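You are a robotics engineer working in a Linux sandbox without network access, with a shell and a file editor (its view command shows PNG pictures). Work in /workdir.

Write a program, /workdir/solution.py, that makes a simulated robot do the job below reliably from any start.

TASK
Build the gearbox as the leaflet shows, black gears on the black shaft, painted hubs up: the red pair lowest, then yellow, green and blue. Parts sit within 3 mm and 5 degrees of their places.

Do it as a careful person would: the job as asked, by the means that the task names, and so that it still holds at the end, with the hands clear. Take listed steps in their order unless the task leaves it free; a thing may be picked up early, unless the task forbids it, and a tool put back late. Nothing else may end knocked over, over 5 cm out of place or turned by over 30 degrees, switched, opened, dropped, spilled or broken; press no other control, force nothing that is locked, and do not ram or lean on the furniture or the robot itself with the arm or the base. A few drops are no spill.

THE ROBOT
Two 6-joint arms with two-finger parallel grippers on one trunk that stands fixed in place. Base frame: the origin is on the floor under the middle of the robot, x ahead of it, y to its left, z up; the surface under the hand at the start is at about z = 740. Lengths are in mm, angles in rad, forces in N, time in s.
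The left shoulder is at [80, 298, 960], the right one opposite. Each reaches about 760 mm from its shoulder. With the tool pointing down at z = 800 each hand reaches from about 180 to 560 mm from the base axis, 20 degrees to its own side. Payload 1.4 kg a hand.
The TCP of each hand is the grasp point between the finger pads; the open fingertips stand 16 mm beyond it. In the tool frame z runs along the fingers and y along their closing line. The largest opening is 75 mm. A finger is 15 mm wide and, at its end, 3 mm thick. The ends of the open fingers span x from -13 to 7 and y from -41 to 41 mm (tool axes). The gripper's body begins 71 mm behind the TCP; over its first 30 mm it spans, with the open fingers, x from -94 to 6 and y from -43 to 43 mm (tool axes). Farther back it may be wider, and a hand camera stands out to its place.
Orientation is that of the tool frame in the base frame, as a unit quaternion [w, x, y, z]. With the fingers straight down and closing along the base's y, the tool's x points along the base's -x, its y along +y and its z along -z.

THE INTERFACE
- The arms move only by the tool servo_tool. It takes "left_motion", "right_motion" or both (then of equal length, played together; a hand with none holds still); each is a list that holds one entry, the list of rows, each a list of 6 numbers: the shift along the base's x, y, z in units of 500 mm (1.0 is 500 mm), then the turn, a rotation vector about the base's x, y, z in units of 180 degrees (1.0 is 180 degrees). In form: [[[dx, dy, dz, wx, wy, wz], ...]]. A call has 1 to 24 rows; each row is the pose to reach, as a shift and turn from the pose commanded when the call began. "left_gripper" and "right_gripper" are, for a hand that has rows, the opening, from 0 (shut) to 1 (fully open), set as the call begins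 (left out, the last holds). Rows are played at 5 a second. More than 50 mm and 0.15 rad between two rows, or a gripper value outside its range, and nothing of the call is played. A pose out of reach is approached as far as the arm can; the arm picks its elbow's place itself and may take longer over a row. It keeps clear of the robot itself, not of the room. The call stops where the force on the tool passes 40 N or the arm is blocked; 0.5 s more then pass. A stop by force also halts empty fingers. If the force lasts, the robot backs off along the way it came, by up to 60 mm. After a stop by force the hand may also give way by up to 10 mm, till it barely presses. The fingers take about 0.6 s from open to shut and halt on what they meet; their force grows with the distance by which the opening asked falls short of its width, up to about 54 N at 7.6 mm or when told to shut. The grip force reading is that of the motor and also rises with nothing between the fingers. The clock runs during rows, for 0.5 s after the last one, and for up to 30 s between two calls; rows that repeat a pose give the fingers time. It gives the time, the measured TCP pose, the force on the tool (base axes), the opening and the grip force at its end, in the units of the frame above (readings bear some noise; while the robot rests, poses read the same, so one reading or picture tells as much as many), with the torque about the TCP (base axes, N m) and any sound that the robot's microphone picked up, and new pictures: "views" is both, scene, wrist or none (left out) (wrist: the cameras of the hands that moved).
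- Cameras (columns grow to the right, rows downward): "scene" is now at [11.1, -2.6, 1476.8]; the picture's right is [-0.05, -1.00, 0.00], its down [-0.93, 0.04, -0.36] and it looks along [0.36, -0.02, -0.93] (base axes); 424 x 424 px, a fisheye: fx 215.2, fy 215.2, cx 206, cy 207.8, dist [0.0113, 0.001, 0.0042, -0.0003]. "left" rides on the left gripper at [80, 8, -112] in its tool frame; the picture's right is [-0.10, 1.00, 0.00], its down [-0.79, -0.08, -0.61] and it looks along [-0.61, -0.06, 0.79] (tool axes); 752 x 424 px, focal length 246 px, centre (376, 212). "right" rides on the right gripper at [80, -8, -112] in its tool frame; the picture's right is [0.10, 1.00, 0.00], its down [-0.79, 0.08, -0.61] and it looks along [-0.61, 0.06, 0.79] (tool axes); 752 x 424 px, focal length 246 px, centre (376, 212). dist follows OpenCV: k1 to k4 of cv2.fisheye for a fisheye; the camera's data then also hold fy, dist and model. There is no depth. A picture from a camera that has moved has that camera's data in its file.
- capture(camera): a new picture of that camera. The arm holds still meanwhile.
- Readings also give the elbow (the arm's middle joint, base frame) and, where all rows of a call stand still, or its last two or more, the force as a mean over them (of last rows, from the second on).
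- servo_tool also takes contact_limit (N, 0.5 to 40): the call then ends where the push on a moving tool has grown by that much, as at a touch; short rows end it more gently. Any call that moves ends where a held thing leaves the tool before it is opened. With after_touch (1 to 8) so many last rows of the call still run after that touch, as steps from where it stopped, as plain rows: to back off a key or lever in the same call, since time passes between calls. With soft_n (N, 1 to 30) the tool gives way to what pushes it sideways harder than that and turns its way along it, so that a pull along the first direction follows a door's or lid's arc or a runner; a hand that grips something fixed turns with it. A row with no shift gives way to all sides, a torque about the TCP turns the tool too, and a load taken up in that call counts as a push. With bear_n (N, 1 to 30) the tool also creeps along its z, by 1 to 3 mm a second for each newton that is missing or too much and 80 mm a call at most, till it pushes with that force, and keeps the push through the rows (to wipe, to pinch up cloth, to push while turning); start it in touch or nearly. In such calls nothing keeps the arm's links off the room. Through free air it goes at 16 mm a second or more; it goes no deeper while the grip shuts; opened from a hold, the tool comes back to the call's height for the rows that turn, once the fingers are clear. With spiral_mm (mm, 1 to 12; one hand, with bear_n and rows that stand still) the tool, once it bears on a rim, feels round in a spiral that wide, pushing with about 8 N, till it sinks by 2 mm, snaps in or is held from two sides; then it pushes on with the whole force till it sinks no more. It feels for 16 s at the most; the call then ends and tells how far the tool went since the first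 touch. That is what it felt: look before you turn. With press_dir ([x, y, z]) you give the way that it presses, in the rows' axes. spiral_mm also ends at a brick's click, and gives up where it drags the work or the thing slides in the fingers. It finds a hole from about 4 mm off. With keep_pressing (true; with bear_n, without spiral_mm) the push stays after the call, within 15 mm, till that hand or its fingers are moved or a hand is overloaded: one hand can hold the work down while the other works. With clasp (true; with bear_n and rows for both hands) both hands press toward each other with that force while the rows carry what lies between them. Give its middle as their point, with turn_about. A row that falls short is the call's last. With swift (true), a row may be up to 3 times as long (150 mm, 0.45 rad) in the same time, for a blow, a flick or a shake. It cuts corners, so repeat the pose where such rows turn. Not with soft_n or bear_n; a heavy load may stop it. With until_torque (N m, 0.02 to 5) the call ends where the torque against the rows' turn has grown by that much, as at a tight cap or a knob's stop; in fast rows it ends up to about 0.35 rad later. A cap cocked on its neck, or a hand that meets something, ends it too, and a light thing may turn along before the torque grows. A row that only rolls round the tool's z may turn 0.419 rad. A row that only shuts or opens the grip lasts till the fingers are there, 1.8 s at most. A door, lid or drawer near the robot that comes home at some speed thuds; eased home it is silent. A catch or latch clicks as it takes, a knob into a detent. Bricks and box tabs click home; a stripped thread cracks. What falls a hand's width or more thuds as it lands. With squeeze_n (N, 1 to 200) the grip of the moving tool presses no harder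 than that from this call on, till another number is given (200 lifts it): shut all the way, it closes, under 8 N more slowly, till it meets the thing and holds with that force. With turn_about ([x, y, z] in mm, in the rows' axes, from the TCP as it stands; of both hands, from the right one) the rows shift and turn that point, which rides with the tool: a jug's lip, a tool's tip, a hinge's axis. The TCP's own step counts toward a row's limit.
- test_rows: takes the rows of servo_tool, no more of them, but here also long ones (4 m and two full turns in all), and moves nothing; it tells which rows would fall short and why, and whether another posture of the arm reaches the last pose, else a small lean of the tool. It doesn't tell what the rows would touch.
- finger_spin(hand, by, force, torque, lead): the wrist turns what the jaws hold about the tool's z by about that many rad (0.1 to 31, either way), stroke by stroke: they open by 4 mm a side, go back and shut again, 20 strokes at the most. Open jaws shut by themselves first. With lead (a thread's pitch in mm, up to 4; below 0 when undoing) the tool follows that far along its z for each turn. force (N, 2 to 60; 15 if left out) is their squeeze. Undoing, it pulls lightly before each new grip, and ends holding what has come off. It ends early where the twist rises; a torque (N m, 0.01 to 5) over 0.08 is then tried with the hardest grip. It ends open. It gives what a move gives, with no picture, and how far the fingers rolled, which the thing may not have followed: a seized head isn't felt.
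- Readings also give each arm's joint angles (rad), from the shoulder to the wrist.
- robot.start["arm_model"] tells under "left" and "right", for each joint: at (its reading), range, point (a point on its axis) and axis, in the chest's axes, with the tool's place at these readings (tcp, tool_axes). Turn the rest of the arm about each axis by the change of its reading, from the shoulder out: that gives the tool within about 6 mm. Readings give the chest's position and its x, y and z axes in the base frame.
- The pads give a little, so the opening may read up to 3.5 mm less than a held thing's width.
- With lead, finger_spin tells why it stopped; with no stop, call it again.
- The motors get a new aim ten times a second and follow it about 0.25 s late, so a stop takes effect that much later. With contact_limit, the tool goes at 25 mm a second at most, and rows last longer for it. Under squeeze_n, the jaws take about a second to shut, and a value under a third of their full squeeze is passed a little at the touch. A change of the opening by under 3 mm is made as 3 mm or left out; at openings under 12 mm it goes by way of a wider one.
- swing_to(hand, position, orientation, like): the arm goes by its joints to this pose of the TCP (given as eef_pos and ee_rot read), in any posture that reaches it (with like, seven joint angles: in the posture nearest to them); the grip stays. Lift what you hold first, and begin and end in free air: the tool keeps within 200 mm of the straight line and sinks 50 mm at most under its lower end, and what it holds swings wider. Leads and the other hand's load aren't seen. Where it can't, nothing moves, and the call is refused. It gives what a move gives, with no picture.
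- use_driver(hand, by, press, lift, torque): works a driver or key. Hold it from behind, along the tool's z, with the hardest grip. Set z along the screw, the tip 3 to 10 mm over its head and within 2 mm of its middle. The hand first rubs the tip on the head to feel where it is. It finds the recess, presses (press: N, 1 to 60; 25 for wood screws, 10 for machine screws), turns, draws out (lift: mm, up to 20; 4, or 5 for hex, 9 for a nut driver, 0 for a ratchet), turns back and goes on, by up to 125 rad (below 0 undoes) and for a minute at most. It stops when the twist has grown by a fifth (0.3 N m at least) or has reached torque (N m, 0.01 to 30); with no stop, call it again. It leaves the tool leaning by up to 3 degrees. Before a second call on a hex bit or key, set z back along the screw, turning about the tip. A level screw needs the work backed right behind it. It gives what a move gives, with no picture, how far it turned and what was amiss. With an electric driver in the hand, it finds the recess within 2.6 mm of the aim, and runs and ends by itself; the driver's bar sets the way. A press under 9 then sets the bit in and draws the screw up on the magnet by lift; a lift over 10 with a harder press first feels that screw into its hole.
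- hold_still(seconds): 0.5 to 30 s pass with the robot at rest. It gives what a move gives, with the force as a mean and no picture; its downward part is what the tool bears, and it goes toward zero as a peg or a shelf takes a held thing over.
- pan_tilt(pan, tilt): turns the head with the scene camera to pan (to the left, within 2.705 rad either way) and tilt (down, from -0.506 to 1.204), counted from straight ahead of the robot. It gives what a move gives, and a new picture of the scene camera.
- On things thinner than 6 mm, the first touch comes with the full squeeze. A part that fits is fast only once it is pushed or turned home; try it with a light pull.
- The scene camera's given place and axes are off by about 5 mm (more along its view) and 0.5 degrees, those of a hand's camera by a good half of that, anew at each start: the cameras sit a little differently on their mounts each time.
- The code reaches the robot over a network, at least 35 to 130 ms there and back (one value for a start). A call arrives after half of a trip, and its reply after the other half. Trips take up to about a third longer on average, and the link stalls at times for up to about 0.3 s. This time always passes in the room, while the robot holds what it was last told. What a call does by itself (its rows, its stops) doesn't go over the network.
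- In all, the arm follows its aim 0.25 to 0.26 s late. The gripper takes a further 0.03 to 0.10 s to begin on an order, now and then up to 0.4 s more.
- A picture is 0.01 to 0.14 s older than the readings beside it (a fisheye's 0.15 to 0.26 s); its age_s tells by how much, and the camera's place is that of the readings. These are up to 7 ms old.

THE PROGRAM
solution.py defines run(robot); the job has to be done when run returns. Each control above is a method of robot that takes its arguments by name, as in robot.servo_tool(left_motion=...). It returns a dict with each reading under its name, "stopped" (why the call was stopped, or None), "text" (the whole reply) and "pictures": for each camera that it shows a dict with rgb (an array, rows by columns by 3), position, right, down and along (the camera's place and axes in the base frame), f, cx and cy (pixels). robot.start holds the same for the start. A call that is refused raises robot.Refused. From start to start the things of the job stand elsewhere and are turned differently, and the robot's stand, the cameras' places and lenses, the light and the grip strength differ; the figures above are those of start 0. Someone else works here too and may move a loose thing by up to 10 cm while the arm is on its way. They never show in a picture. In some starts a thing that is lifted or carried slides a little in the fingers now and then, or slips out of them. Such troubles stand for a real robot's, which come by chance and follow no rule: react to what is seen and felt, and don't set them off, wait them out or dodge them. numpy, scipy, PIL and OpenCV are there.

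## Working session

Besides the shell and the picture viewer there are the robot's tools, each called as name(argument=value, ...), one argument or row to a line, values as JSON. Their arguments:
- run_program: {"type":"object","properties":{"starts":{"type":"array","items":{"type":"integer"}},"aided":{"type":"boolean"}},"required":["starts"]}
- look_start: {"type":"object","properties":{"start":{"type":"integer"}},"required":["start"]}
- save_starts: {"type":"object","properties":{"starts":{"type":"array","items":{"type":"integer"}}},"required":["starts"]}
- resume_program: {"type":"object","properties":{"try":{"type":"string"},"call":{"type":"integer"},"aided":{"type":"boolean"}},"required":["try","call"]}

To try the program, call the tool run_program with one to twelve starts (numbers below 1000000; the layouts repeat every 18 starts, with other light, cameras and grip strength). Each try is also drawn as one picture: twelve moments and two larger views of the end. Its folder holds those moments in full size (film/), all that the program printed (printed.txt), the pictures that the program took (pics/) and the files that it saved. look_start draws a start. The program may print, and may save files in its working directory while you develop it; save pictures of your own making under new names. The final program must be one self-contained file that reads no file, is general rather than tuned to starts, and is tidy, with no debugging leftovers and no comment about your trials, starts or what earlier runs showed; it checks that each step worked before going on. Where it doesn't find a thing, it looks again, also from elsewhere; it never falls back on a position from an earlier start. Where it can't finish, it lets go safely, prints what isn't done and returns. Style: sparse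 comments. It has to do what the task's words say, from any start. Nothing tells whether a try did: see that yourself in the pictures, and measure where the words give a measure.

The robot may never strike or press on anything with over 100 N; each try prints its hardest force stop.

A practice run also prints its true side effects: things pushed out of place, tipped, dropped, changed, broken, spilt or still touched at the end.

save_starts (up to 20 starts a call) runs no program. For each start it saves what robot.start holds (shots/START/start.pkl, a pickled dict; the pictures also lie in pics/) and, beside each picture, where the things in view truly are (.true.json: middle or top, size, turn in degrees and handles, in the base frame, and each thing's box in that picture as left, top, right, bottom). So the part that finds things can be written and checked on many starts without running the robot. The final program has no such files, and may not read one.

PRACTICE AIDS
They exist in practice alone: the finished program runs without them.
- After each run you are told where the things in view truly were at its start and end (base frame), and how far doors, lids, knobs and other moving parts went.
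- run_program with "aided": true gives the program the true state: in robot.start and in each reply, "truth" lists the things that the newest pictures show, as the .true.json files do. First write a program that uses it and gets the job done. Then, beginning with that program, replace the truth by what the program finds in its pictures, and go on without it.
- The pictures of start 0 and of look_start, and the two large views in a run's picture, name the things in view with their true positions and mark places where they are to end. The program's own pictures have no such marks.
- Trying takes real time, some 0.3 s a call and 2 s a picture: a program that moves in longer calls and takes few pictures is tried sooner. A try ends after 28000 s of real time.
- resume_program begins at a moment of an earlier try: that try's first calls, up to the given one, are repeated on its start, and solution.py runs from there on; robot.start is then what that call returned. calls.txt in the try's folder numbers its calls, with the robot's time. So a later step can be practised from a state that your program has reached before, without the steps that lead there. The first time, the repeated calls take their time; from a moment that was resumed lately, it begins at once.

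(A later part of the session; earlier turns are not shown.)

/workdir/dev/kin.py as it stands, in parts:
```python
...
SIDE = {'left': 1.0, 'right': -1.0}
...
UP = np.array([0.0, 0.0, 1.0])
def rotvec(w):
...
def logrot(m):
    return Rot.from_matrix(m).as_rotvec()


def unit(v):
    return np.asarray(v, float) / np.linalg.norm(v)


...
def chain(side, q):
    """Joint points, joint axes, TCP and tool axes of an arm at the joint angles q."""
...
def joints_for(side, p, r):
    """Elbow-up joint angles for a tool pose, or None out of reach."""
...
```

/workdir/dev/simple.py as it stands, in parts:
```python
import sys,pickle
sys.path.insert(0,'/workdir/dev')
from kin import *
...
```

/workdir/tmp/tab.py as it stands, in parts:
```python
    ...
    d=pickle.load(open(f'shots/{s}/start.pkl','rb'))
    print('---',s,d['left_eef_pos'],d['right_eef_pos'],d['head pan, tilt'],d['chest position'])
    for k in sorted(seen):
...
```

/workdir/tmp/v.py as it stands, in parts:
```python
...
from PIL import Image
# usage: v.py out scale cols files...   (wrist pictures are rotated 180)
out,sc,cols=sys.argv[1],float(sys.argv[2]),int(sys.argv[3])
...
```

View /workdir/tmp/a.png

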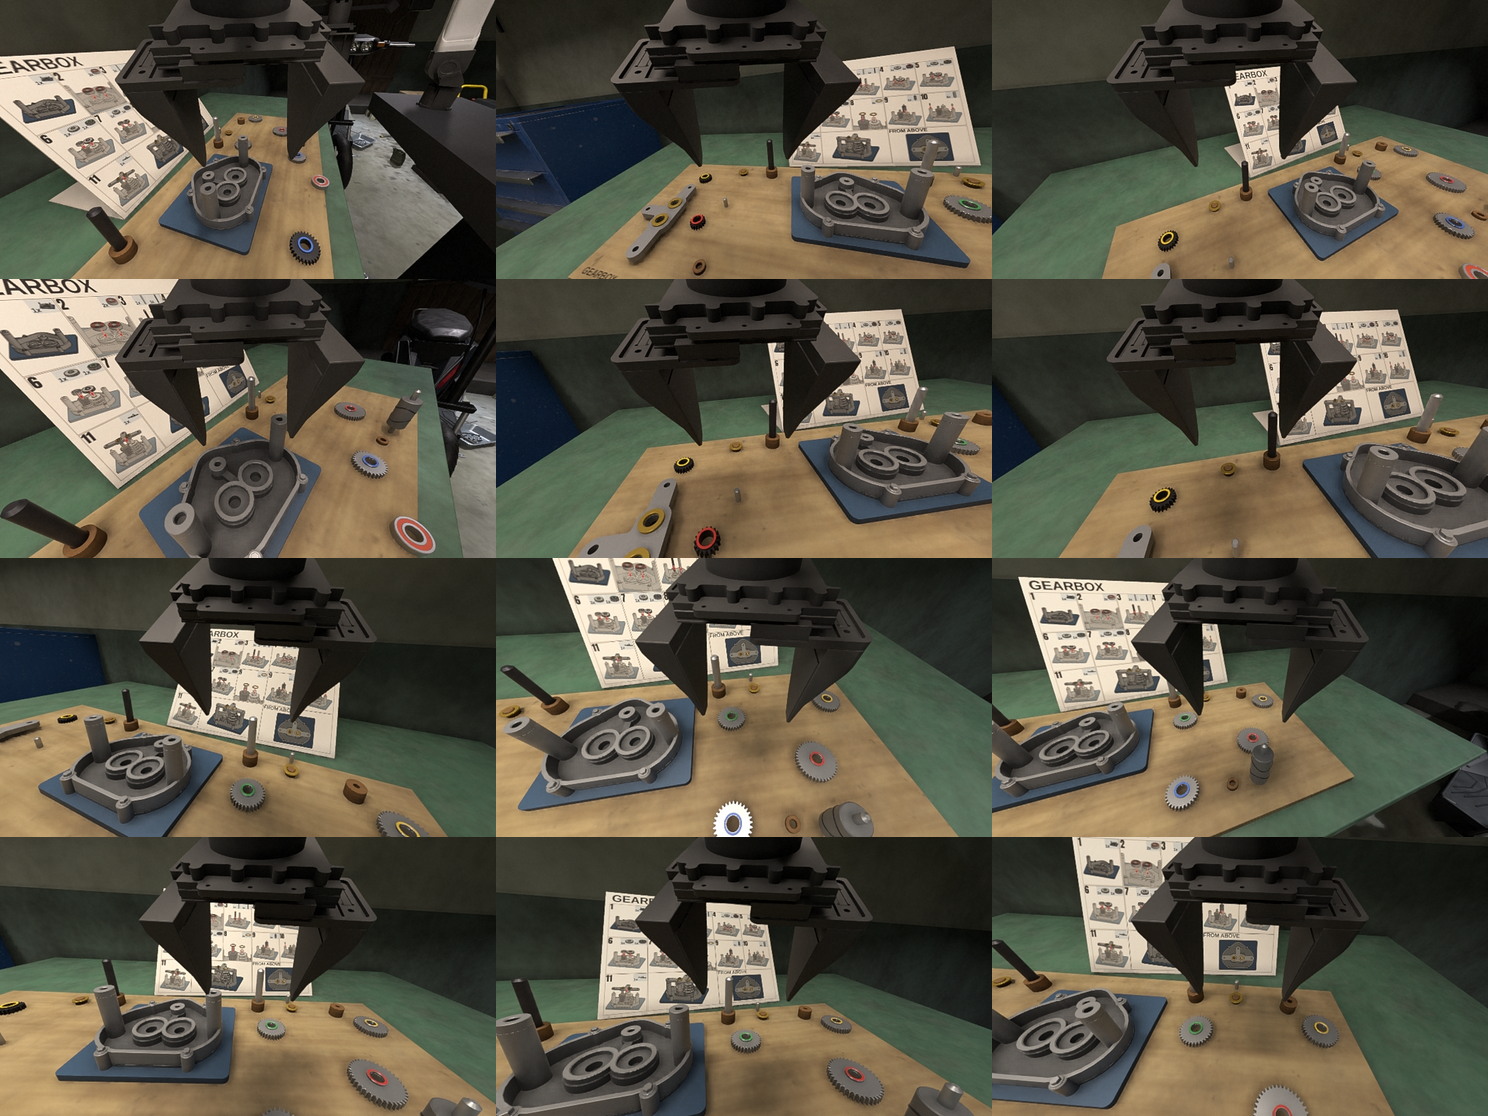

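```bash
cd /workdir; cat > dev/sfm.py <<'E'
import sys,pickle,cv2
sys.path.insert(0,'/workdir/dev')
from kin import *
from scipy.optimize import least_squares
from scipy.sparse import lil_matrix
run=sys.argv[1]
log=pickle.load(open(run+'/log.pkl','rb'))
V=[]
for i,l in enumerate(log):
    for h,p in l['r'].get('pictures',{}).items():
        if h=='scene': continue
        V.append(dict(i=i,h=h,rgb=p['rgb'],c=np.array(p['position']),R=np.array([p['right'],p['down'],p['along']]).T,f=p['f'],r={k:v for k,v in l['r'].items() if k!='pictures'},cmd=l.get('cmd')))
masks={}
for h in SIDE:
    st=np.array([cv2.cvtColor(v['rgb'],cv2.COLOR_RGB2GRAY) for v in V if v['h']==h])
    m=(np.percentile(st,90,axis=0)<85).astype(np.uint8); m[:150]=0
    m=cv2.dilate(cv2.morphologyEx(m,cv2.MORPH_CLOSE,np.ones((15,15))),np.ones((9,9))); masks[h]=m
sift=cv2.SIFT_create(2500,contrastThreshold=0.02)
for v in V:
    g=cv2.resize(cv2.cvtColor(v['rgb'],cv2.COLOR_RGB2GRAY),None,fx=2,fy=2,interpolation=cv2.INTER_CUBIC)
    k,d=sift.detectAndCompute(g,cv2.resize(1-masks[v['h']],None,fx=2,fy=2))
    v['uv']=(np.array([p.pt for p in k])+0.25)/2; v['d']=d   # pixel-corner convention
    v['ray']=np.c_[(v['uv']-[376,212])/v['f'],np.ones(len(k))]
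par={}
def find(a):
    while par.setdefault(a,a)!=a: par[a]=par[par[a]]; a=par[a]
    return a
bf=cv2.BFMatcher()
for a in range(len(V)):
    ds=[np.linalg.norm(V[a]['c']-w['c'])+200*np.linalg.norm(logrot(V[a]['R'].T@w['R'])) for w in V]
    for b in np.argsort(ds)[1:13]:
        ms=[m for m,n in bf.knnMatch(V[a]['d'],V[b]['d'],k=2) if m.distance<0.7*n.distance]
        if len(ms)<20: continue
        ia=np.array([m.queryIdx for m in ms]);ib=np.array([m.trainIdx for m in ms])
        E,inl=cv2.findEssentialMat(V[a]['ray'][ia,:2],V[b]['ray'][ib,:2],np.eye(3),cv2.RANSAC,0.999,0.7/246)
        if inl is None or inl.sum()<15: continue
        for x,y in zip(ia[inl[:,0]>0],ib[inl[:,0]>0]): par[find((a,x))]=find((int(b),y))
tr={}
for k in list(par): tr.setdefault(find(k),[]).append(k)
tr=[t for t in tr.values() if len(t)>=3 and len({a for a,_ in t})==len(t)]
print(len(V),'views',len(tr),'tracks')
def tri(t):
    A=np.zeros((3,3));b=np.zeros(3)
    for a,x in t:
        d=unit(V[a]['R']@V[a]['ray'][x]);M=np.eye(3)-np.outer(d,d);A+=M;b+=M@V[a]['c']
    return np.linalg.solve(A+1e-9*np.eye(3),b)
X=np.array([tri(t) for t in tr]); ok=(X[:,2]>650)&(X[:,0]>250)&(X[:,0]<1100)&(abs(X[:,1])<800)
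tr=[t for t,o in zip(tr,ok) if o]; X=X[ok]
C0=np.array([v['c'] for v in V]);R0=np.array([v['R'] for v in V]);n=len(V)
vi=np.array([a for t in tr for a,_ in t]);pi=np.array([j for j,t in enumerate(tr) for _ in t]);uv=np.array([V[a]['ray'][x,:2] for t in tr for a,x in t])
C=C0.copy();R=R0.copy()
import scipy.sparse as sp, scipy.sparse.linalg as spl
def skew(v): 
    z=np.zeros(len(v)); return np.array([[z,-v[:,2],v[:,1]],[v[:,2],z,-v[:,0]],[-v[:,1],v[:,0],z]]).transpose(2,0,1)
for it in range(40):
    sc=max(0.4,30*0.75**it)
    d=X[pi]-C[vi];Rt=R[vi].transpose(0,2,1);P=np.einsum('nij,nj->ni',Rt,d)
    e=(P[:,:2]/P[:,2:]-uv)*246;en=np.linalg.norm(e,axis=1);w=np.sqrt(1/(1+(en/sc)**2))/sc*(P[:,2]>20)
    D=np.zeros((len(P),2,3));D[:,0,0]=D[:,1,1]=1/P[:,2];D[:,:,2]=-P[:,:2]/P[:,2:]**2;D=246*D@Rt
    J=np.concatenate([-D,D@skew(d),D],2)*w[:,None,None]
    cols=np.c_[vi[:,None]*6+np.arange(6),6*n+pi[:,None]*3+np.arange(3)]
    Js=sp.csr_matrix((J.ravel(),(np.repeat(np.arange(2*len(P)),9),np.repeat(cols,2,0).ravel())),shape=(2*len(P),6*n+3*len(X)))
    pw=np.r_[np.tile([1/100]*3+[1/.1**2]*3,n),np.full(3*len(X),1e-5)]
    pe=np.r_[np.c_[C-C0,[logrot(a@b.T) for a,b in zip(R,R0)]].ravel(),np.zeros(3*len(X))]
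    dx=-spl.spsolve((Js.T@Js+sp.diags(pw)).tocsc(),Js.T@(e*w[:,None]).ravel()+pw*pe)
    dc=dx[:6*n].reshape(-1,6);C+=dc[:,:3];R=np.array([rotvec(a)@b for a,b in zip(dc[:,3:],R)]);X+=dx[6*n:].reshape(-1,3)
print('median',np.median(en),'n/view',np.bincount(vi[en<1]))
for v,c,r in zip(V,C,R):
    v['ct']=c;v['Rt']=r
    for k in('d','uv','ray'): del v[k]
pickle.dump(dict(V=V,X=X,masks=masks),open(run+'/sfm.pkl','wb'))
for v in V[::4]: print(v['h'],(v['ct']-v['c']).round(1),np.degrees(logrot(v['Rt']@v['R'].T)).round(1))
E
time python3 dev/sfm.py runs/004_start0
```

```text
Still running in the background as job /tmp/bash_jobs.1000/55e683c51066 (pid 1233).
```

```bash
cd /workdir; kill -- -$(cat /tmp/bash_jobs.1000/55e683c51066/pid); python3 - <<'E'
s=open('dev/sfm.py').read()
s=s.replace("    dx=-spl.spsolve((Js.T@Js+sp.diags(pw)).tocsc(),Js.T@(e*w[:,None]).ravel()+pw*pe)\n","""    Hh=(Js.T@Js+sp.diags(pw)).tocsr();g=Js.T@(e*w[:,None]).ravel()+pw*pe;m=6*n
    Hp=np.tile(np.eye(3)*1e-5,(len(X),1,1));np.add.at(Hp,pi,np.einsum('nki,nkj->nij',J[:,:,6:],J[:,:,6:]))
    Hi=sp.bsr_matrix((np.linalg.inv(Hp),np.arange(len(X)),np.arange(len(X)+1))).tocsr();B=Hh[:m,m:];BH=B@Hi
    d1=-np.linalg.solve((Hh[:m,:m]-BH@B.T).toarray(),g[:m]-BH@g[m:]);dx=np.r_[d1,-Hi@(g[m:]+B.T@d1)]
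""").replace("print(len(V),'views',len(tr),'tracks')","print(len(V),'views',len(tr),'tracks',flush=True)")
open('dev/sfm.py','w').write(s)
E
export OMP_NUM_THREADS=1; time timeout 500 python3 dev/sfm.py runs/004_start0
```

```text
62 views 4364 tracks
median 0.18016182789911306 n/view [196  70 276 374 331 240 360 267 152 265 274 327 258 396 234 356 344 291
 191 259 302 295 297 283 309 248 258 270 292 255 206 205 361 426 348 552
 332 459 533 520 377 408 487 341 163 402 464 316 326 617 316 265 311 358
 294 381 397 255 383 387 158 361]
right [ 4.6 -4.5  5.2] [-1.7 -0.6 -0.4]
left [ 1.3 -1.6  2.5] [2.9 2.1 0.6]
left [-3.  -6.4 -1.4] [0.1 3.1 1. ]
left [-0.3 -2.8 -1.8] [1.4 2.9 0.8]
left [-0.7 -1.9  1. ] [1.6 2.8 1. ]
left [3.  0.7 1.4] [3.  2.1 0.9]
left [ 5.7  0.9 -0.6] [3.6 1.4 0.9]
left [ 2.6  2.  -0.4] [3.  2.1 1.3]
right [-5.3  1.8 -4.1] [ 0.2 -2.8  0.1]
right [1.6 1.6 0.5] [-1.4 -1.8 -0.3]
right [ 1.8 -1.5  0.3] [-0.8 -1.8 -0.2]
right [-7.  -2.4  1.6] [-0.9 -1.6 -0.6]
right [-1.5 -0.2  0.8] [-0.7 -1.3 -0.8]
right [-2.5  0.5 -3.3] [-0.2 -2.4 -0.1]
right [2.3 2.3 2.5] [-1.3 -1.5 -0.6]
right [-7.2 -1.5 -2.8] [-0.6 -1.7 -0.8]
real	2m39.951s
user	2m49.907s
sys	0m3.986s
```

```bash
cd /workdir; cat > dev/ortho.py <<'E'
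import sys,pickle,cv2
sys.path.insert(0,'/workdir/dev')
from kin import *
def proj(v,X):
    P=(X-v['ct'])@v['Rt']; return P[...,:2]/np.maximum(P[...,2:],1e-3)*v['f']+[375.5,211.5],P[...,2]
def ortho(D,x0,x1,y0,y1,z,res,views=None,nbest=14):
    xs=np.arange(x1,x0,-res);ys=np.arange(y1,y0,-res)
    G=np.stack(np.broadcast_arrays(xs[:,None],ys[None,:],float(z)),-1);st=[]
    c=np.array([(x0+x1)/2,(y0+y1)/2,z]);cand=[]
    for v in views or D['V']:
        u,d=proj(v,c)
        if d>0 and 0<u[0]<751 and 0<u[1]<423 and not D['masks'][v['h']][int(u[1]),int(u[0])]:
            cand.append((d*np.linalg.norm(v['ct']-c)/(v['ct'][2]-z),len(cand),v))
    for _,_,v in sorted(cand)[:nbest]:
        u,d=proj(v,G);u=u.astype(np.float32)
        im=cv2.remap(v['rgb'],u,None,cv2.INTER_CUBIC).astype(np.float32)
        m=cv2.remap(1-D['masks'][v['h']],u,None,cv2.INTER_NEAREST)>0
        im[~(m&(d>0))]=np.nan;st.append(im)
    import warnings; warnings.simplefilter('ignore')
    return np.nan_to_num(np.nanmedian(st,0)).astype(np.uint8)
def grid(im,x1,y1,res,step=10):
    im=im.copy()
    for k in np.arange(-1000,1001,step):
        r=int(round((x1-k)/res));c=int(round((y1-k)/res))
        if 0<=r<im.shape[0]: im[r,::6]=(255,255,0);cv2.putText(im,str(k),(0,r),0,.35,(0,255,255))
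        if 0<=c<im.shape[1]: im[::6,c]=(255,255,0);cv2.putText(im,str(k),(c,10),0,.35,(0,255,255))
    return im
def save(f,im): cv2.imwrite(f,im[...,::-1])
E
cat > tmp/al.py <<'E'
import sys; sys.path.insert(0,'dev')
from ortho import *
D=pickle.load(open('runs/004_start0/sfm.pkl','rb'));X=D['X']
def apply(s,R,t):
    for v in D['V']: v['ct']=s*R@v['ct']+t; v['Rt']=R@v['Rt']
    D['X']=s*D['X']@R.T+t
m=(X[:,0]>350)&(X[:,0]<660)&(abs(X[:,1]-60)<400)&(abs(X[:,1]-60)>120)&(abs(X[:,2]-754)<20);P=X[m];w=np.ones(len(P))
A=np.c_[P[:,:2]-[500,60],w]
for sc in (5,3,2,1,.5,.3,.3,.3):
    k=np.linalg.lstsq(A*w[:,None],P[:,2]*w,rcond=None)[0];w=1/np.sqrt(1+((A@k-P[:,2])/sc)**4)
print(k,len(P),(w>.5).sum())
nrm=unit([-k[0],-k[1],1]);R=rotvec(np.cross(nrm,UP));c=np.array([500,60,k[2]]);apply(1,R,[500,60,754]-R@c)
T=np.array([[457,327],[457,-227],[589,381],[570,-304],[554,-109],[377,127],[400,-94],[353,234]],float)
for it in range(3):
    Q=[]
    for t in T:
        im=ortho(D,t[0]-20,t[0]+20,t[1]-20,t[1]+20,767,.25,nbest=8);g=im.astype(np.float32)
        k=np.zeros((91,91),np.float32);rr=np.hypot(*np.mgrid[-45:46,-45:46])*.25;k[(rr>8)&(rr<10.5)]=1;k-=k.mean()
        best=None
        for ch in (g[...,0]-g[...,1],g[...,1]-g[...,0]*.5-g[...,2]*.5,g[...,2]-g[...,0],g[...,1]-g[...,2]):
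            s=cv2.matchTemplate(ch,k,cv2.TM_CCOEFF_NORMED);_,mx,_,l=cv2.minMaxLoc(s)
            if best is None or mx>best[0]: best=mx,l
        Q.append([t[0]+20-(best[1][1]+45)*.25,t[1]+20-(best[1][0]+45)*.25])
    Q=np.array(Q);M,_=cv2.estimateAffinePartial2D(Q,T,method=cv2.LMEDS);s=np.hypot(M[0,0],M[1,0]);a=np.arctan2(M[1,0],M[0,0])
    print((Q-T).round(1).tolist(),s,a)
    apply(s,rotvec([0,0,a]),np.r_[M[:,2],754*(1-s)])
pickle.dump(D,open('runs/004_start0/sfm2.pkl','wb'))
save('tmp/a.png',grid(ortho(D,320,700,-380,500,754,.6,nbest=40),700,500,.6,50))
E
python3 tmp/al.py
```

```text
[ 1.50229672e-02 -8.08629479e-04  7.61728675e+02] 596 34
[[-7.5, -5.0], [4.5, 1.8], [-0.8, 7.5], [4.2, 3.0], [1.8, -4.2], [-3.8, -6.2], [3.8, -4.2], [-5.2, -3.8]] 0.9980643937804184 -0.017562328292889888
[[-2.0, -4.0], [0.2, 3.8], [-6.2, -4.8], [-1.5, 3.2], [-0.8, -4.2], [-2.8, -3.0], [2.0, -1.5], [-1.5, -0.8]] 1.0095253292301873 -0.005295822830174257
[[1.0, 0.2], [0.2, 2.8], [-1.8, -0.8], [-0.8, 0.8], [0.8, -4.8], [-1.5, -0.2], [2.2, -1.0], [-0.8, -3.8]] 1.0022358094157677 -0.0016643307267981025
```

View /workdir/tmp/a.png

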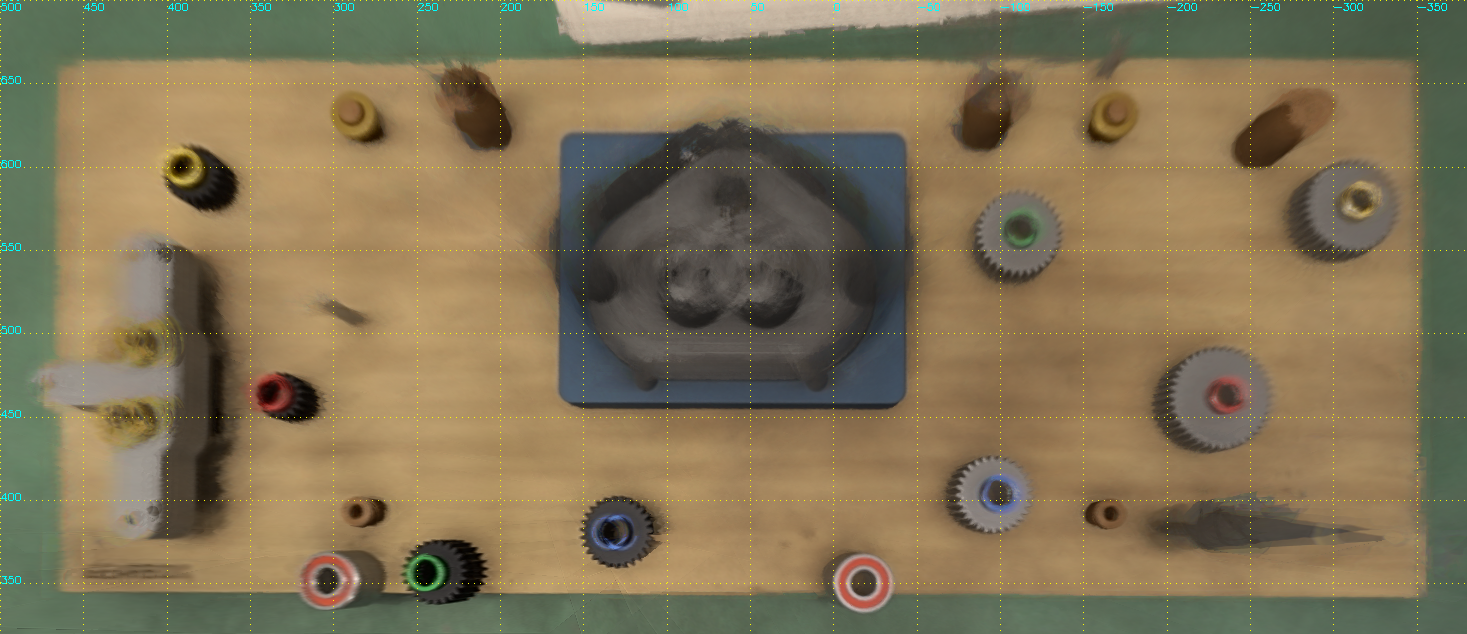

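```bash
cd /workdir; cat > tmp/al2.py <<'E'
import sys; sys.path.insert(0,'dev')
from ortho import *
D=pickle.load(open('runs/004_start0/sfm2.pkl','rb'))
def apply(s,R,t):
    for v in D['V']: v['ct']=s*R@v['ct']+t; v['Rt']=R@v['Rt']
    D['X']=s*D['X']@R.T+t
T=np.array([[457,327,767],[457,-227,767],[589,381,767],[570,-304,767],[554,-109,767],[377,127,767],[400,-94,767],[353,234,767]],float)
CH=[[1,-1,0],[1,-1,0],[.5,.5,-1],[.5,.5,-1],[-.5,1,-.5],[-1,0,1],[-1,0,1],[-.5,1,-.5]]
k=np.zeros((101,101),np.float32);rr=np.hypot(*np.mgrid[-50:51,-50:51])*.25;k[(rr>8.5)&(rr<11)]=1;k-=k.mean()
for it in range(3):
    Q=[]
    for t,ch in zip(T,CH):
        rays=[]
        for v in D['V']:
            u,d=proj(v,t)
            if not(0<d<330 and 15<u[0]<736 and 15<u[1]<400) or D['masks'][v['h']][int(u[1]),int(u[0])]: continue
            im=ortho(D,t[0]-25,t[0]+25,t[1]-25,t[1]+25,767,.25,views=[v]).astype(np.float32)@np.float32(ch)
            _,mx,_,l=cv2.minMaxLoc(cv2.matchTemplate(im,k,cv2.TM_CCOEFF_NORMED))
            if mx>.55: rays.append((v['ct'],unit(np.array([t[0]+25-(l[1]+50)*.25,t[1]+25-(l[0]+50)*.25,767])-v['ct'])))
        w=np.ones(len(rays))
        for _ in range(10):
            Ms=[np.eye(3)-np.outer(d,d) for c,d in rays]
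            x=np.linalg.solve(sum(a*M for a,M in zip(w,Ms)),sum(a*M@c for a,M,(c,d) in zip(w,Ms,rays)))
            e=np.array([np.linalg.norm(M@(x-c)) for M,(c,d) in zip(Ms,rays)]);w=1/(1+(e/.4)**2)
        Q.append(x)
        if it==2: print(len(rays),np.median(e).round(2),(x-t).round(2))
    Q=np.array(Q);a,b=Q-Q.mean(0),T-T.mean(0);R=Rot.align_vectors(b,a)[0].as_matrix();s=np.sum(b*(a@R.T))/np.sum(a*a)
    apply(s,R,T.mean(0)-s*R@Q.mean(0))
pickle.dump(D,open('runs/004_start0/sfm3.pkl','wb'))
ims=[]
for z in (760,776,784,848):
    im=grid(ortho(D,450,630,-55,175,z,.3,nbest=25),630,175,.3,20);cv2.putText(im,str(z),(30,40),0,.8,(255,255,255));ims.append(im)
save('tmp/a.png',np.vstack([np.hstack(ims[:2]),np.hstack(ims[2:])]))
E
python3 tmp/al2.py
```

```text
15 0.1 [-0.11 -0.06  0.19]
20 0.22 [ 0.03 -0.11  0.04]
12 0.25 [-0.09 -0.24 -0.03]
8 0.18 [ 0.12 -0.11  0.05]
26 0.13 [ 0.14 -0.11 -0.19]
18 0.23 [ 0.05  0.22 -0.18]
25 0.17 [-0.02 -0.07 -0.04]
8 0.24 [-0.04  0.22  0.09]
```

View /workdir/tmp/a.png

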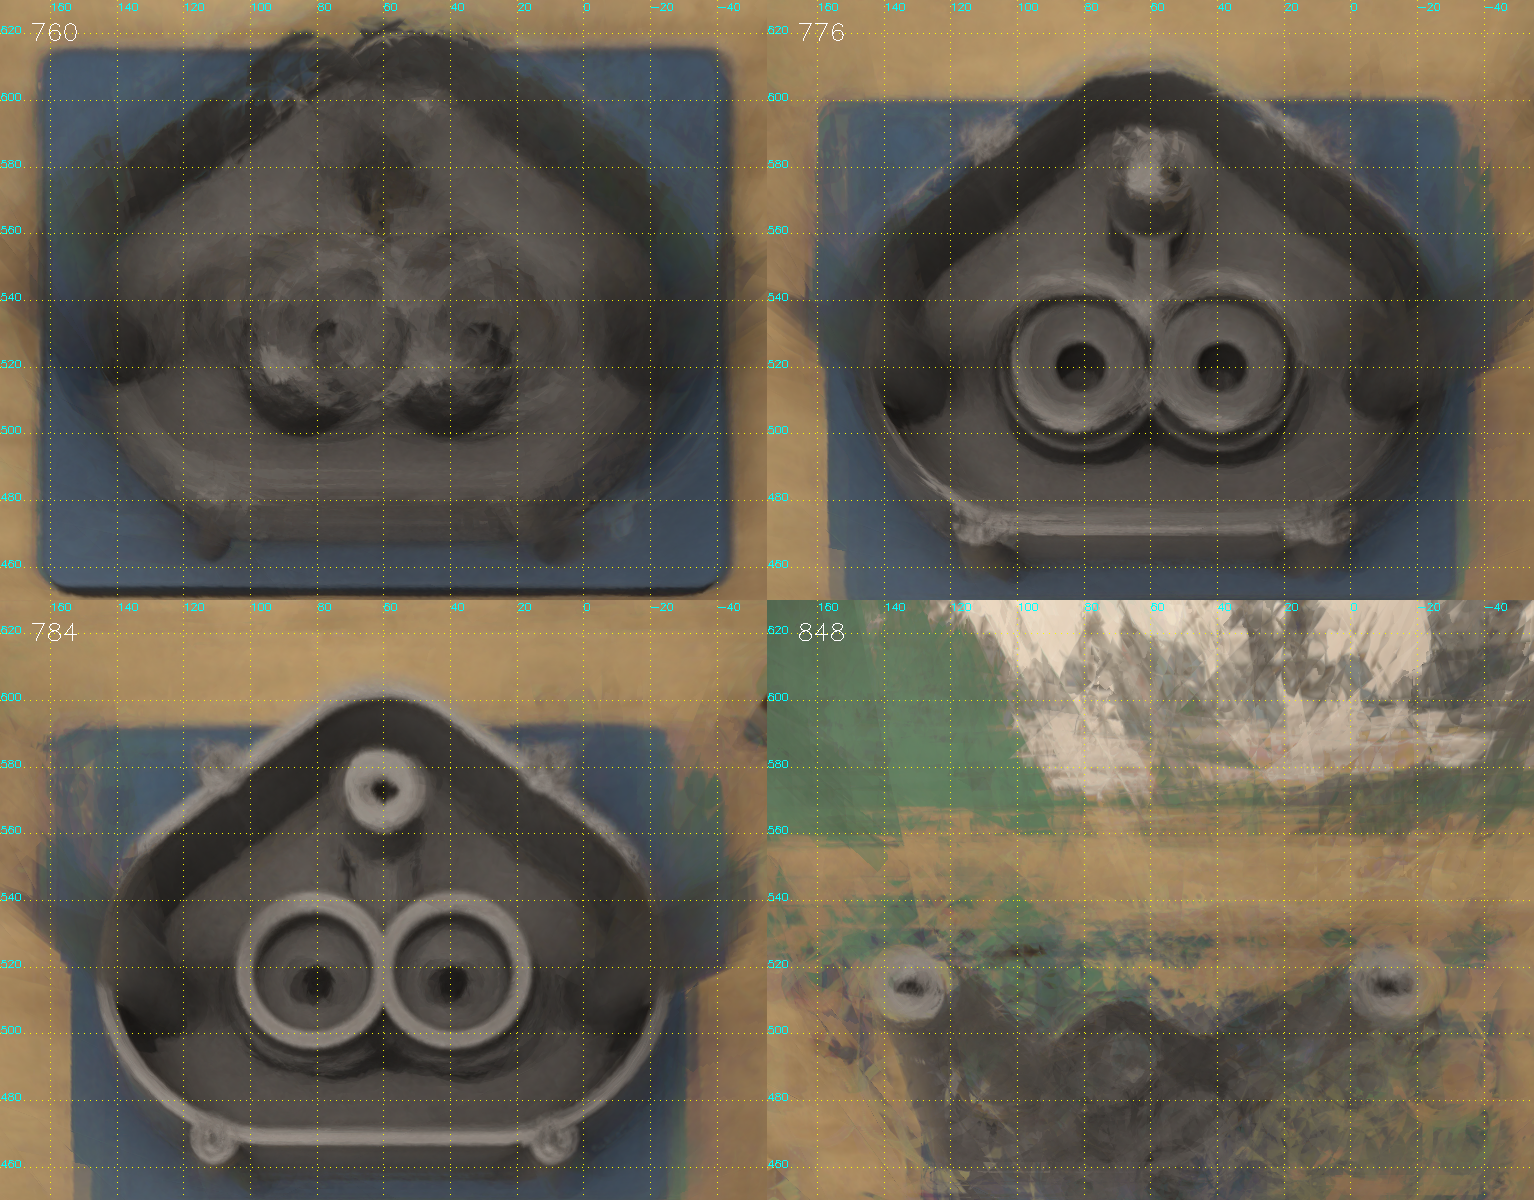

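```bash
cd /workdir; cat > dev/meas.py <<'E'
import sys; sys.path.insert(0,'/workdir/dev')
from ortho import *
from scipy.optimize import least_squares
LIGHT=np.array([1,1,1])/3; BLUE=np.array([-.6,0,.6]); RED=np.array([.7,-.7,0]); YEL=np.array([.35,.35,-.7]); GRN=np.array([-.5,1,-.5])
def search(v,mask,X,T,O,W,reach):
    uv,d=proj(v,X);t=proj(v,X+.1*T)[0]-uv;t/=np.linalg.norm(t,axis=1)[:,None]+1e-12
    n=t[:,::-1]*[1,-1];n*=np.sign(np.sum(n*(proj(v,X+.1*O)[0]-uv),1))[:,None]
    ok=(d>30)&(uv[:,0]>4)&(uv[:,0]<747)&(uv[:,1]>4)&(uv[:,1]<419)
    ok[ok]=mask[uv[ok,1].astype(int),uv[ok,0].astype(int)]==0
    s=np.arange(-reach-1,reach+1.01,.5)
    if 'img' not in v: v['img']=v['rgb'].astype(np.float32)
    pr=sum(cv2.remap(v['img'],(uv[:,None]+s[None,:,None]*n[:,None]+k*t[:,None]).astype(np.float32),None,cv2.INTER_CUBIC) for k in(-1,0,1))/3
    g=pr[:,:-2]-pr[:,2:]
    g=np.linalg.norm(g,axis=2)/1.7 if W is None else g@W
    s=s[1:-1];k=np.argmax(g[:,1:-1]*np.exp(-.5*(s[1:-1]/reach)**2),1)+1;i=np.arange(len(X))
    a,b,c=g[i,k-1],g[i,k],g[i,k+1];ok&=(b>=a)&(b>=c)&(b>5)
    off=s[k]+.25*(a-c)/np.minimum(a-2*b+c,-1e-6)
    return ok,uv+off[:,None]*n,n
def circle(p,a0=0,a1=360,n=48):
    a=np.radians(np.linspace(a0,a1,n,endpoint=False));O=np.c_[np.cos(a),np.sin(a),0*a]
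    return p[:3]+p[3]*O,np.cross(UP,O),O
def fit(D,fn,p,W,name,free=None,maxd=330,reach=(3,2,1.5,1.5),perview=False):
    p=np.array(p,float);free=list(range(len(p))) if free is None else free
    for rc in reach:
        obs=[]
        for v in D['V']:
            X,T,O=fn(p,v) if perview else fn(p)
            ok,uv,n=search(v,D['masks'][v['h']],X,T,O,W,rc);ok&=np.linalg.norm(X-v['ct'],axis=1)<maxd
            if ok.sum()>3: obs.append((v,ok,uv[ok],n[ok]))
        def res(x):
            q=p.copy();q[free]=x
            return np.concatenate([np.sum((proj(v,(fn(q,v) if perview else fn(q))[0][ok])[0]-uv)*n,1) for v,ok,uv,n in obs])
        r=least_squares(res,p[free],loss='cauchy',f_scale=.3);p[free]=r.x
    print(f'{name:18s}',p.round(2),len(obs),len(r.fun),np.median(abs(r.fun)).round(2));return p
def line(a,b,o,n=24):
    t=np.linspace(0,1,n)[:,None];a=np.array(a,float);b=np.array(b,float)
    return a+(b-a)*t,np.tile(unit(b-a),(n,1)),np.tile(np.array(o,float),(n,1))
E
cat > tmp/m1.py <<'E'
import sys; sys.path.insert(0,'dev')
from meas import *
np.set_printoptions(suppress=True)
D=pickle.load(open('runs/004_start0/sfm3.pkl','rb'))
for y,s in((81,1),(39,-1)):
    fit(D,lambda p:circle(p,90-s*0-140 if s>0 else 130,230 if s>0 else 410),[519,y,783,23],LIGHT,'seat outer')
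    fit(D,circle,[519,y,783,18.7],-LIGHT,'seat inner')
    fit(D,circle,[519,y,777,7.7],-LIGHT,'seat hole')
    fit(D,circle,[519,60+75*s,843,12],LIGHT,'pillar outer')
    fit(D,circle,[519,60+75*s,843,4.7],-LIGHT,'pillar hole')
    fit(D,circle,[468,60+51*s,786,7],LIGHT,'bolt boss')
    fit(D,circle,[578,60+50*s,786,7],LIGHT,'bolt boss')
    fit(D,circle,[624,60+150*s,774,13],None,'holder top')
    fit(D,circle,[624,60+225*s,764,13],None,'washer out')
    fit(D,circle,[624,60+225*s,767,7],None,'washer peg')
    fit(D,circle,[394,60+225*s,762,9],None,'dowel holder')
    fit(D,lambda p:line([465,p[0],p[1]],[600,p[0],p[1]],[0,s,0]),[60+102*s,762],BLUE,'plate side')
    fit(D,lambda p:line([345,p[0],p[1]],[660,p[0],p[1]],[0,s,0]),[60+420*s,754],np.array([.7,-.7,0]),'board side',[0],maxd=600)
fit(D,circle,[614,-250,772,13],None,'drum holder')
fit(D,circle,[571,60,786,12],LIGHT,'boss outer')
fit(D,circle,[571,60,786,4.7],-LIGHT,'boss hole')
fit(D,lambda p:line([p[0],-35,p[1]],[p[0],155,p[1]],[1,0,0]),[613,762],BLUE,'plate far')
fit(D,lambda p:line([p[0],-35,p[1]],[p[0],155,p[1]],[-1,0,0]),[453,762],LIGHT,'plate near top')
fit(D,lambda p:line([p[0],-35,p[1]],[p[0],155,p[1]],[-1,0,0]),[453,754],BLUE,'plate near bot')
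fit(D,lambda p:line([p[0],25,p[1]],[p[0],95,p[1]],[-1,0,0]),[465,786],LIGHT,'rim near out')
fit(D,lambda p:line([p[0],25,p[1]],[p[0],95,p[1]],[1,0,0]),[469,786],LIGHT,'rim near in')
fit(D,lambda p:line([p[0],-300,p[1]],[p[0],420,p[1]],[1,0,0],60),[669,754],RED,'board far',maxd=450)
fit(D,lambda p:line([p[0],-300,p[1]],[p[0],420,p[1]],[-1,0,0],60),[339,754],RED,'board near',[0],maxd=450)
fit(D,circle,[457,-227,767,11],RED,'red hub out')
fit(D,circle,[457,-227,767,8.3],-RED,'red hub in')
fit(D,circle,[457,327,767,11],RED,'red hub out')
fit(D,circle,[457,327,767,8.3],-RED,'red hub in')
fit(D,circle,[554,-109,767,11],GRN,'green hub out')
fit(D,circle,[554,-109,767,8.3],-GRN,'green hub in')
fit(D,circle,[348,-16,765,15],RED,'seal out')
fit(D,circle,[348,-16,765,10.5],-RED,'seal in')
fit(D,circle,[348,-16,765,8],-LIGHT,'bearing bore')
fit(D,circle,[348,-16,765,17.5],BLUE,'bearing out')
E
python3 tmp/m1.py
```

```text
seat outer         [518.89  81.09 784.32  23.39] 38 1287 0.14
seat inner         [518.88  81.21 783.77  17.83] 36 1276 0.15
seat hole          [518.94  81.12 777.57   7.32] 32 1348 0.11
pillar outer       [518.97 134.16 843.86  10.93] 43 1494 0.21
pillar hole        [518.93 134.16 843.62   3.95] 41 1655 0.18
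bolt boss          [467.   110.2  786.84   7.42] 40 1278 0.16
bolt boss          [577.12 107.93 786.66   7.56] 19 495 0.19
holder top         [623.81 210.01 774.96  14.25] 10 266 0.09
washer out         [623.83 284.82 762.97  13.32] 4 88 0.2
washer peg         [623.16 284.95 766.13   7.51] 4 114 0.25
dowel holder       [393.01 285.77 759.3    7.59] 5 114 0.53
plate side         [162.05 763.18] 22 257 0.09
board side         [478.98 754.  ] 24 271 0.12
seat outer         [518.95  39.24 784.3   23.44] 37 1286 0.13
seat inner         [518.9   39.2  783.77  17.83] 34 1244 0.14
seat hole          [518.93  39.07 777.58   7.31] 33 1346 0.09
pillar outer       [519.09 -13.76 843.91  10.93] 41 1267 0.23
pillar hole        [519.03 -13.89 843.62   3.85] 36 1452 0.15
bolt boss          [466.96  10.12 786.94   7.47] 38 1347 0.15
bolt boss          [577.07  12.25 786.51   7.45] 20 579 0.18
holder top         [623.83 -90.   775.05  14.17] 9 240 0.08
washer out         [ 623.74 -164.84  763.7    13.04] 6 234 0.21
washer peg         [ 623.87 -164.86  764.05    7.78] 6 254 0.11
dowel holder       [ 391.4  -164.63  760.93    6.91] 10 314 0.46
plate side         [-42.02 763.12] 27 313 0.12
board side         [-359.61  754.  ] 28 323 0.12
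drum holder        [ 614.06 -252.6   773.91   11.46] 3 36 0.32
boss outer         [568.82  60.13 788.46  12.03] 24 871 0.11
boss hole          [568.63  60.17 788.     3.88] 23 831 0.13
plate far          [612.   764.12] 7 84 0.08
plate near top     [453.03 763.43] 40 682 0.09
plate near bot     [453.13 754.37] 38 512 0.12
rim near out       [465.44 787.15] 42 900 0.09
rim near in        [469.59 787.94] 43 897 0.09
board far          [668.42 753.62] 40 887 0.1
board near         [339.01 754.  ] 19 175 0.2
red hub out        [ 456.96 -227.02  767.18   10.52] 8 248 0.17
red hub in         [ 457.38 -227.46  766.57    7.59] 8 249 0.18
red hub out        [457.02 326.96 766.79  10.65] 6 186 0.12
red hub in         [456.98 326.93 766.88   7.52] 5 181 0.23
green hub out      [ 554.15 -109.02  766.79   10.5 ] 15 561 0.14
green hub in       [ 553.86 -109.21  767.07    7.54] 14 493 0.24
seal out           [347.85 -15.84 764.87  14.63] 12 430 0.09
seal in            [347.85 -15.82 764.83  10.42] 12 434 0.09
bearing bore       [347.8  -15.77 764.89   7.64] 12 471 0.16
bearing out        [347.57 -15.79 764.6   17.7 ] 14 213 0.12
```

```bash
cd /workdir; cat > tmp/e1.py <<'E'
import sys; sys.path.insert(0,'dev')
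from meas import *
np.set_printoptions(suppress=True,precision=2,linewidth=160)
D=pickle.load(open('runs/004_start0/sfm3.pkl','rb'))
def mount(sd):
    al=unit([-.6095,-.0605*sd,.7905]);rt=unit([-.098*sd,.995,0]);rt=unit(rt-al*(rt@al));return np.array([80,7.9*sd,-111.8]),np.array([rt,np.cross(al,rt),al]).T
for h,sd in SIDE.items():
    V=[v for v in D['V'] if v['h']==h];mp,mr=mount(sd)
    for v in V:
        R=v['R']@mr.T;v['q']=joints_for(sd,v['c']-R@mp,R)
        R=v['Rt']@mr.T;v['qt']=joints_for(sd,v['ct']-R@mp,R)
        v['qc']=joints_for(sd,*v['cmd']) if v['cmd'] else v['q']
    print(h,'q read - listed',np.abs([v['q']-np.delete(v['r'][h+'_joint angles'],2) for v in V]).max(0)*1000)
    for a,v in zip(V[:14],V[1:15]): print(v['q'],'true-read',np.degrees(v['qt']-v['q']),'read-cmd',np.degrees(v['q']-v['qc'])*np.sign(v['q']-a['q']))
    def grav(q):
        pts,ax,t,R=chain(sd,q);ms=[(1,(pts[1]+pts[2])/2,1.2),(2,(pts[2]+pts[3])/2,.9),(3,pts[4],.45),(5,t-R@[35,0,115],.9)]
        return np.array([sum(np.cross(c-pts[j],[0,0,-9.81e-3*m])@ax[j] for k,c,m in ms if k>=j) for j in range(6)])
    G=np.array([grav(v['q']) for v in V]);Sg=np.array([np.sign(v['q']-a['q']) for a,v in zip([V[0]]+V,V)])
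    def res(x,use):
        out=[]
        for v,g,s in zip(V,G,Sg):
            q=v['q']+x[:6]+use[0]*x[6:12]*g+use[1]*x[12:18]*s+use[2]*x[18:24]*(v['q']-Q_HOME)+use[3]*x[24:30]*np.tanh(g/.05)
            _,_,t,R=chain(sd,q);Rb=rotvec(x[36:39]*use[4])
            c=Rb@(t+R@(mp+x[30:33]*100)-[60,300*sd,960])+[60,300*sd,960]+x[39:42]*100*use[4]
            out.append(np.r_[c-v['ct'],200*logrot(Rb@R@rotvec(x[33:36])@mr@v['Rt'].T)])
        return np.r_[np.ravel(out),x*3]
    for use in([0,0,0,0,0],[1,0,0,0,0],[1,0,0,0,1],[1,1,0,0,1],[1,1,1,0,1],[1,1,1,1,1]):
        r=least_squares(res,np.zeros(42),args=(use,));e=r.fun[:-42].reshape(-1,6)
        print(use,e[:,:3].std(0),np.degrees(e[:,3:].std(0)/200))
    x=r.x;print(np.degrees(x[:30]).reshape(5,6),x[30:33]*100,np.degrees(x[33:39]),x[39:]*100)
E
python3 tmp/e1.py
```

```text
left q read - listed [1.89 4.85 9.46 3.76 1.56 3.48]
[0.75 0.29 1.54 1.01 1.6  0.14] true-read [-0.89  2.87 -3.    4.1   1.05 -1.6 ] read-cmd [ 0.15  0.28  0.5  -0.56 -0.48  0.39]
[ 0.3   0.4   1.47  0.97  1.25 -0.82] true-read [-0.04  3.25 -4.03  4.63  1.24 -0.65] read-cmd [-0.07  0.27  0.68  0.28 -0.6  -0.65]
[ 0.52  0.57  1.05  1.31  1.45 -0.5 ] true-read [-0.09  3.99 -5.58  5.54  1.24 -0.9 ] read-cmd [ 0.19  0.38  0.8  -0.12 -0.5  -0.4 ]
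[ 0.45  0.25  1.5   1.12  1.56 -0.02] true-read [-0.25  3.36 -3.59  4.09  1.01 -1.2 ] read-cmd [ 0.03 -0.4  -0.11 -0.19 -0.5  -0.85]
[0.44 0.03 1.96 0.72 1.98 0.71] true-read [-0.91  2.97 -2.55  2.83  0.61 -1.9 ] read-cmd [ 0.1  -0.2  -0.08 -0.26 -0.45 -0.48]
[0.56 0.6  1.08 1.24 1.77 0.72] true-read [-0.77  3.94 -5.55  5.32  1.32 -1.39] read-cmd [-0.28 -0.01  0.27 -0.3  -0.31 -0.39]
[-0.19 -0.01  1.86  0.89  1.36 -0.45] true-read [ 1.04  3.33 -2.83  3.03  1.18  0.42] read-cmd [-0.27  0.05 -0.02 -0.18 -0.7  -0.88]
[ 0.45  0.66  0.83  1.45  1.48 -0.38] true-read [-0.06  5.37 -8.41  6.94  1.18 -0.74] read-cmd [-0.13 -0.11  0.54  0.2  -0.52  0.09]
[ 0.05  0.31  1.46  0.89  1.45 -0.24] true-read [ 0.26  3.74 -4.48  4.61  1.07 -0.44] read-cmd [-0.25 -0.32 -0.07 -0.31 -0.6  -0.2 ]
[0.46 0.24 1.57 1.05 1.63 0.2 ] true-read [-0.5   3.32 -3.63  4.08  0.99 -1.34] read-cmd [ 0.18  0.17 -0.07 -0.38 -0.28 -0.28]
[ 0.17 -0.09  2.17  0.6   1.73  0.31] true-read [-0.2   3.49 -2.8   2.88  0.66 -1.  ] read-cmd [ 0.15 -0.23 -0.18 -0.7  -0.56 -0.48]
[0.71 0.01 1.97 0.61 1.86 0.46] true-read [-1.08  2.59 -2.11  2.97  0.49 -2.15] read-cmd [-0.14  0.   -0.28 -0.95 -0.5  -0.38]
[ 0.36  0.54  1.37  0.92  1.44 -0.4 ] true-read [-0.08  3.57 -4.87  5.11  1.24 -0.81] read-cmd [ 0.01  0.11  0.49 -0.2  -0.29 -0.43]
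[0.78 0.19 1.57 1.1  1.98 0.95] true-read [-1.27  2.45 -2.14  2.99  1.01 -2.26] read-cmd [-0.02 -0.06  0.21 -0.62 -0.47 -0.69]
[0, 0, 0, 0, 0] [0.94 2.43 1.83] [0.27 0.13 0.16]
[1, 0, 0, 0, 0] [0.89 2.46 1.  ] [0.27 0.26 0.18]
[1, 0, 0, 0, 1] [0.38 0.54 0.36] [0.07 0.08 0.12]
[1, 1, 0, 0, 1] [0.33 0.51 0.34] [0.05 0.06 0.08]
[1, 1, 1, 0, 1] [0.34 0.49 0.33] [0.04 0.05 0.08]
[1, 1, 1, 1, 1] [0.33 0.49 0.32] [0.04 0.05 0.08]
[[ 0.15  0.21 -0.18 -1.02  0.73 -0.06]
 [ 0.    0.08  0.07  0.42 -0.46 -0.05]
 [-0.06 -0.07 -0.02  0.01 -0.11 -0.03]
 [ 0.18 -0.28 -0.05  0.1  -0.21 -0.01]
 [ 0.    0.21 -0.18  4.78  0.14 -0.9 ]] [-2.87 -0.4  -0.03] [-0.08 -0.13  0.21  0.1  -0.97 -0.15] [13.93  1.55 -4.06]
right q read - listed [3.14 3.53 6.19 4.85 3.13 2.68]
[0.98 0.8  0.9  1.38 2.11 1.46] true-read [ 1.21  0.35 -0.85  0.4   1.73  2.54] read-cmd [ 0.04 -0.47 -0.44 -0.47 -0.6  -0.39]
[0.4  0.46 1.59 0.5  1.64 0.1 ] true-read [ 0.71 -0.94  0.62  0.21  1.86  2.1 ] read-cmd [ 0.04  0.31  0.41 -0.3  -0.58 -0.56]
[0.55 0.64 0.93 1.41 1.71 0.74] true-read [ 0.99 -0.49  0.15 -0.07  1.8   2.41] read-cmd [ 0.1  -0.21 -0.22 -0.63  0.33 -0.4 ]
[ 0.29  0.45  1.27  0.89  1.5  -0.12] true-read [ 0.81 -0.88  0.64  0.18  1.88  2.04] read-cmd [-0.02 -0.36 -0.07 -0.62 -0.46 -0.46]
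[0.38 0.84 0.95 1.3  1.61 0.61] true-read [ 0.67 -0.55  0.2  -0.11  1.68  2.11] read-cmd [ 0.07 -0.3  -0.26 -0.32  0.22 -0.45]
[ 0.28  0.74  1.06  0.83  1.4  -0.28] true-read [ 0.75 -1.01  1.27 -0.22  1.92  1.97] read-cmd [-0.09 -0.61 -0.43 -0.99 -0.51 -0.67]
[ 0.45  0.52  1.33  0.79  1.52 -0.09] true-read [ 0.9  -0.79  0.7   0.06  1.76  2.  ] read-cmd [-0.11 -0.37  0.02 -0.25 -0.36 -0.66]
[0.3  0.38 1.44 1.22 1.63 0.55] true-read [ 1.   -0.55 -0.08  0.16  1.48  2.17] read-cmd [-0.27 -0.24 -0.14 -0.15 -0.24 -0.14]
[0.42 0.21 1.82 0.92 1.78 0.8 ] true-read [ 0.94 -0.57 -0.23  0.5   1.47  2.17] read-cmd [ 0.19 -0.13  0.02 -0.4  -0.33 -0.19]
[0.96 0.81 0.7  1.25 1.91 0.73] true-read [ 1.27  0.23 -0.6   0.42  1.97  2.53] read-cmd [ 0.02 -0.85 -1.42 -1.19 -0.5  -0.26]
[0.48 0.61 1.34 1.01 1.74 0.71] true-read [ 0.97 -0.57  0.3  -0.06  1.78  2.43] read-cmd [-0.1   0.19  0.46 -0.11 -0.56 -0.65]
[ 0.25  0.2   1.79  0.69  1.28 -0.53] true-read [ 0.67 -0.95  0.44  0.34  1.91  1.82] read-cmd [-0.07 -0.05  0.07  0.02 -0.75 -0.58]
[ 0.86  0.52  1.28  1.    1.52 -0.15] true-read [ 1.06 -0.41  0.08  0.22  2.14  2.29] read-cmd [ 0.32  0.09 -0.13 -0.65 -0.1  -0.35]
[0.46 0.18 1.7  0.8  1.66 0.19] true-read [ 0.87 -0.76  0.23  0.39  1.71  2.1 ] read-cmd [-0.02  0.11  0.17 -0.6  -0.36 -0.45]
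[0, 0, 0, 0, 0] [0.52 0.94 0.76] [0.14 0.13 0.13]
[1, 0, 0, 0, 0] [0.46 0.93 0.65] [0.14 0.11 0.13]
[1, 0, 0, 0, 1] [0.4  0.61 0.39] [0.06 0.08 0.14]
[1, 1, 0, 0, 1] [0.38 0.62 0.37] [0.05 0.06 0.1 ]
[1, 1, 1, 0, 1] [0.35 0.6  0.37] [0.05 0.07 0.1 ]
[1, 1, 1, 1, 1] [0.33 0.58 0.34] [0.05 0.07 0.1 ]
[[ 0.18  0.14 -0.4   3.76  1.5   1.43]
 [ 0.    0.02  0.15  0.18  4.89 -0.1 ]
 [-0.   -0.03  0.   -0.02 -0.08 -0.06]
 [ 0.11  0.04 -0.06 -0.03  1.91 -0.13]
 [ 0.    0.14 -0.4  -4.64 -0.01 -2.01]] [ 1.27  1.31 -4.14] [-0.1   0.55  0.44 -0.15 -0.51  0.18] [-2.76  0.82  0.5 ]
```

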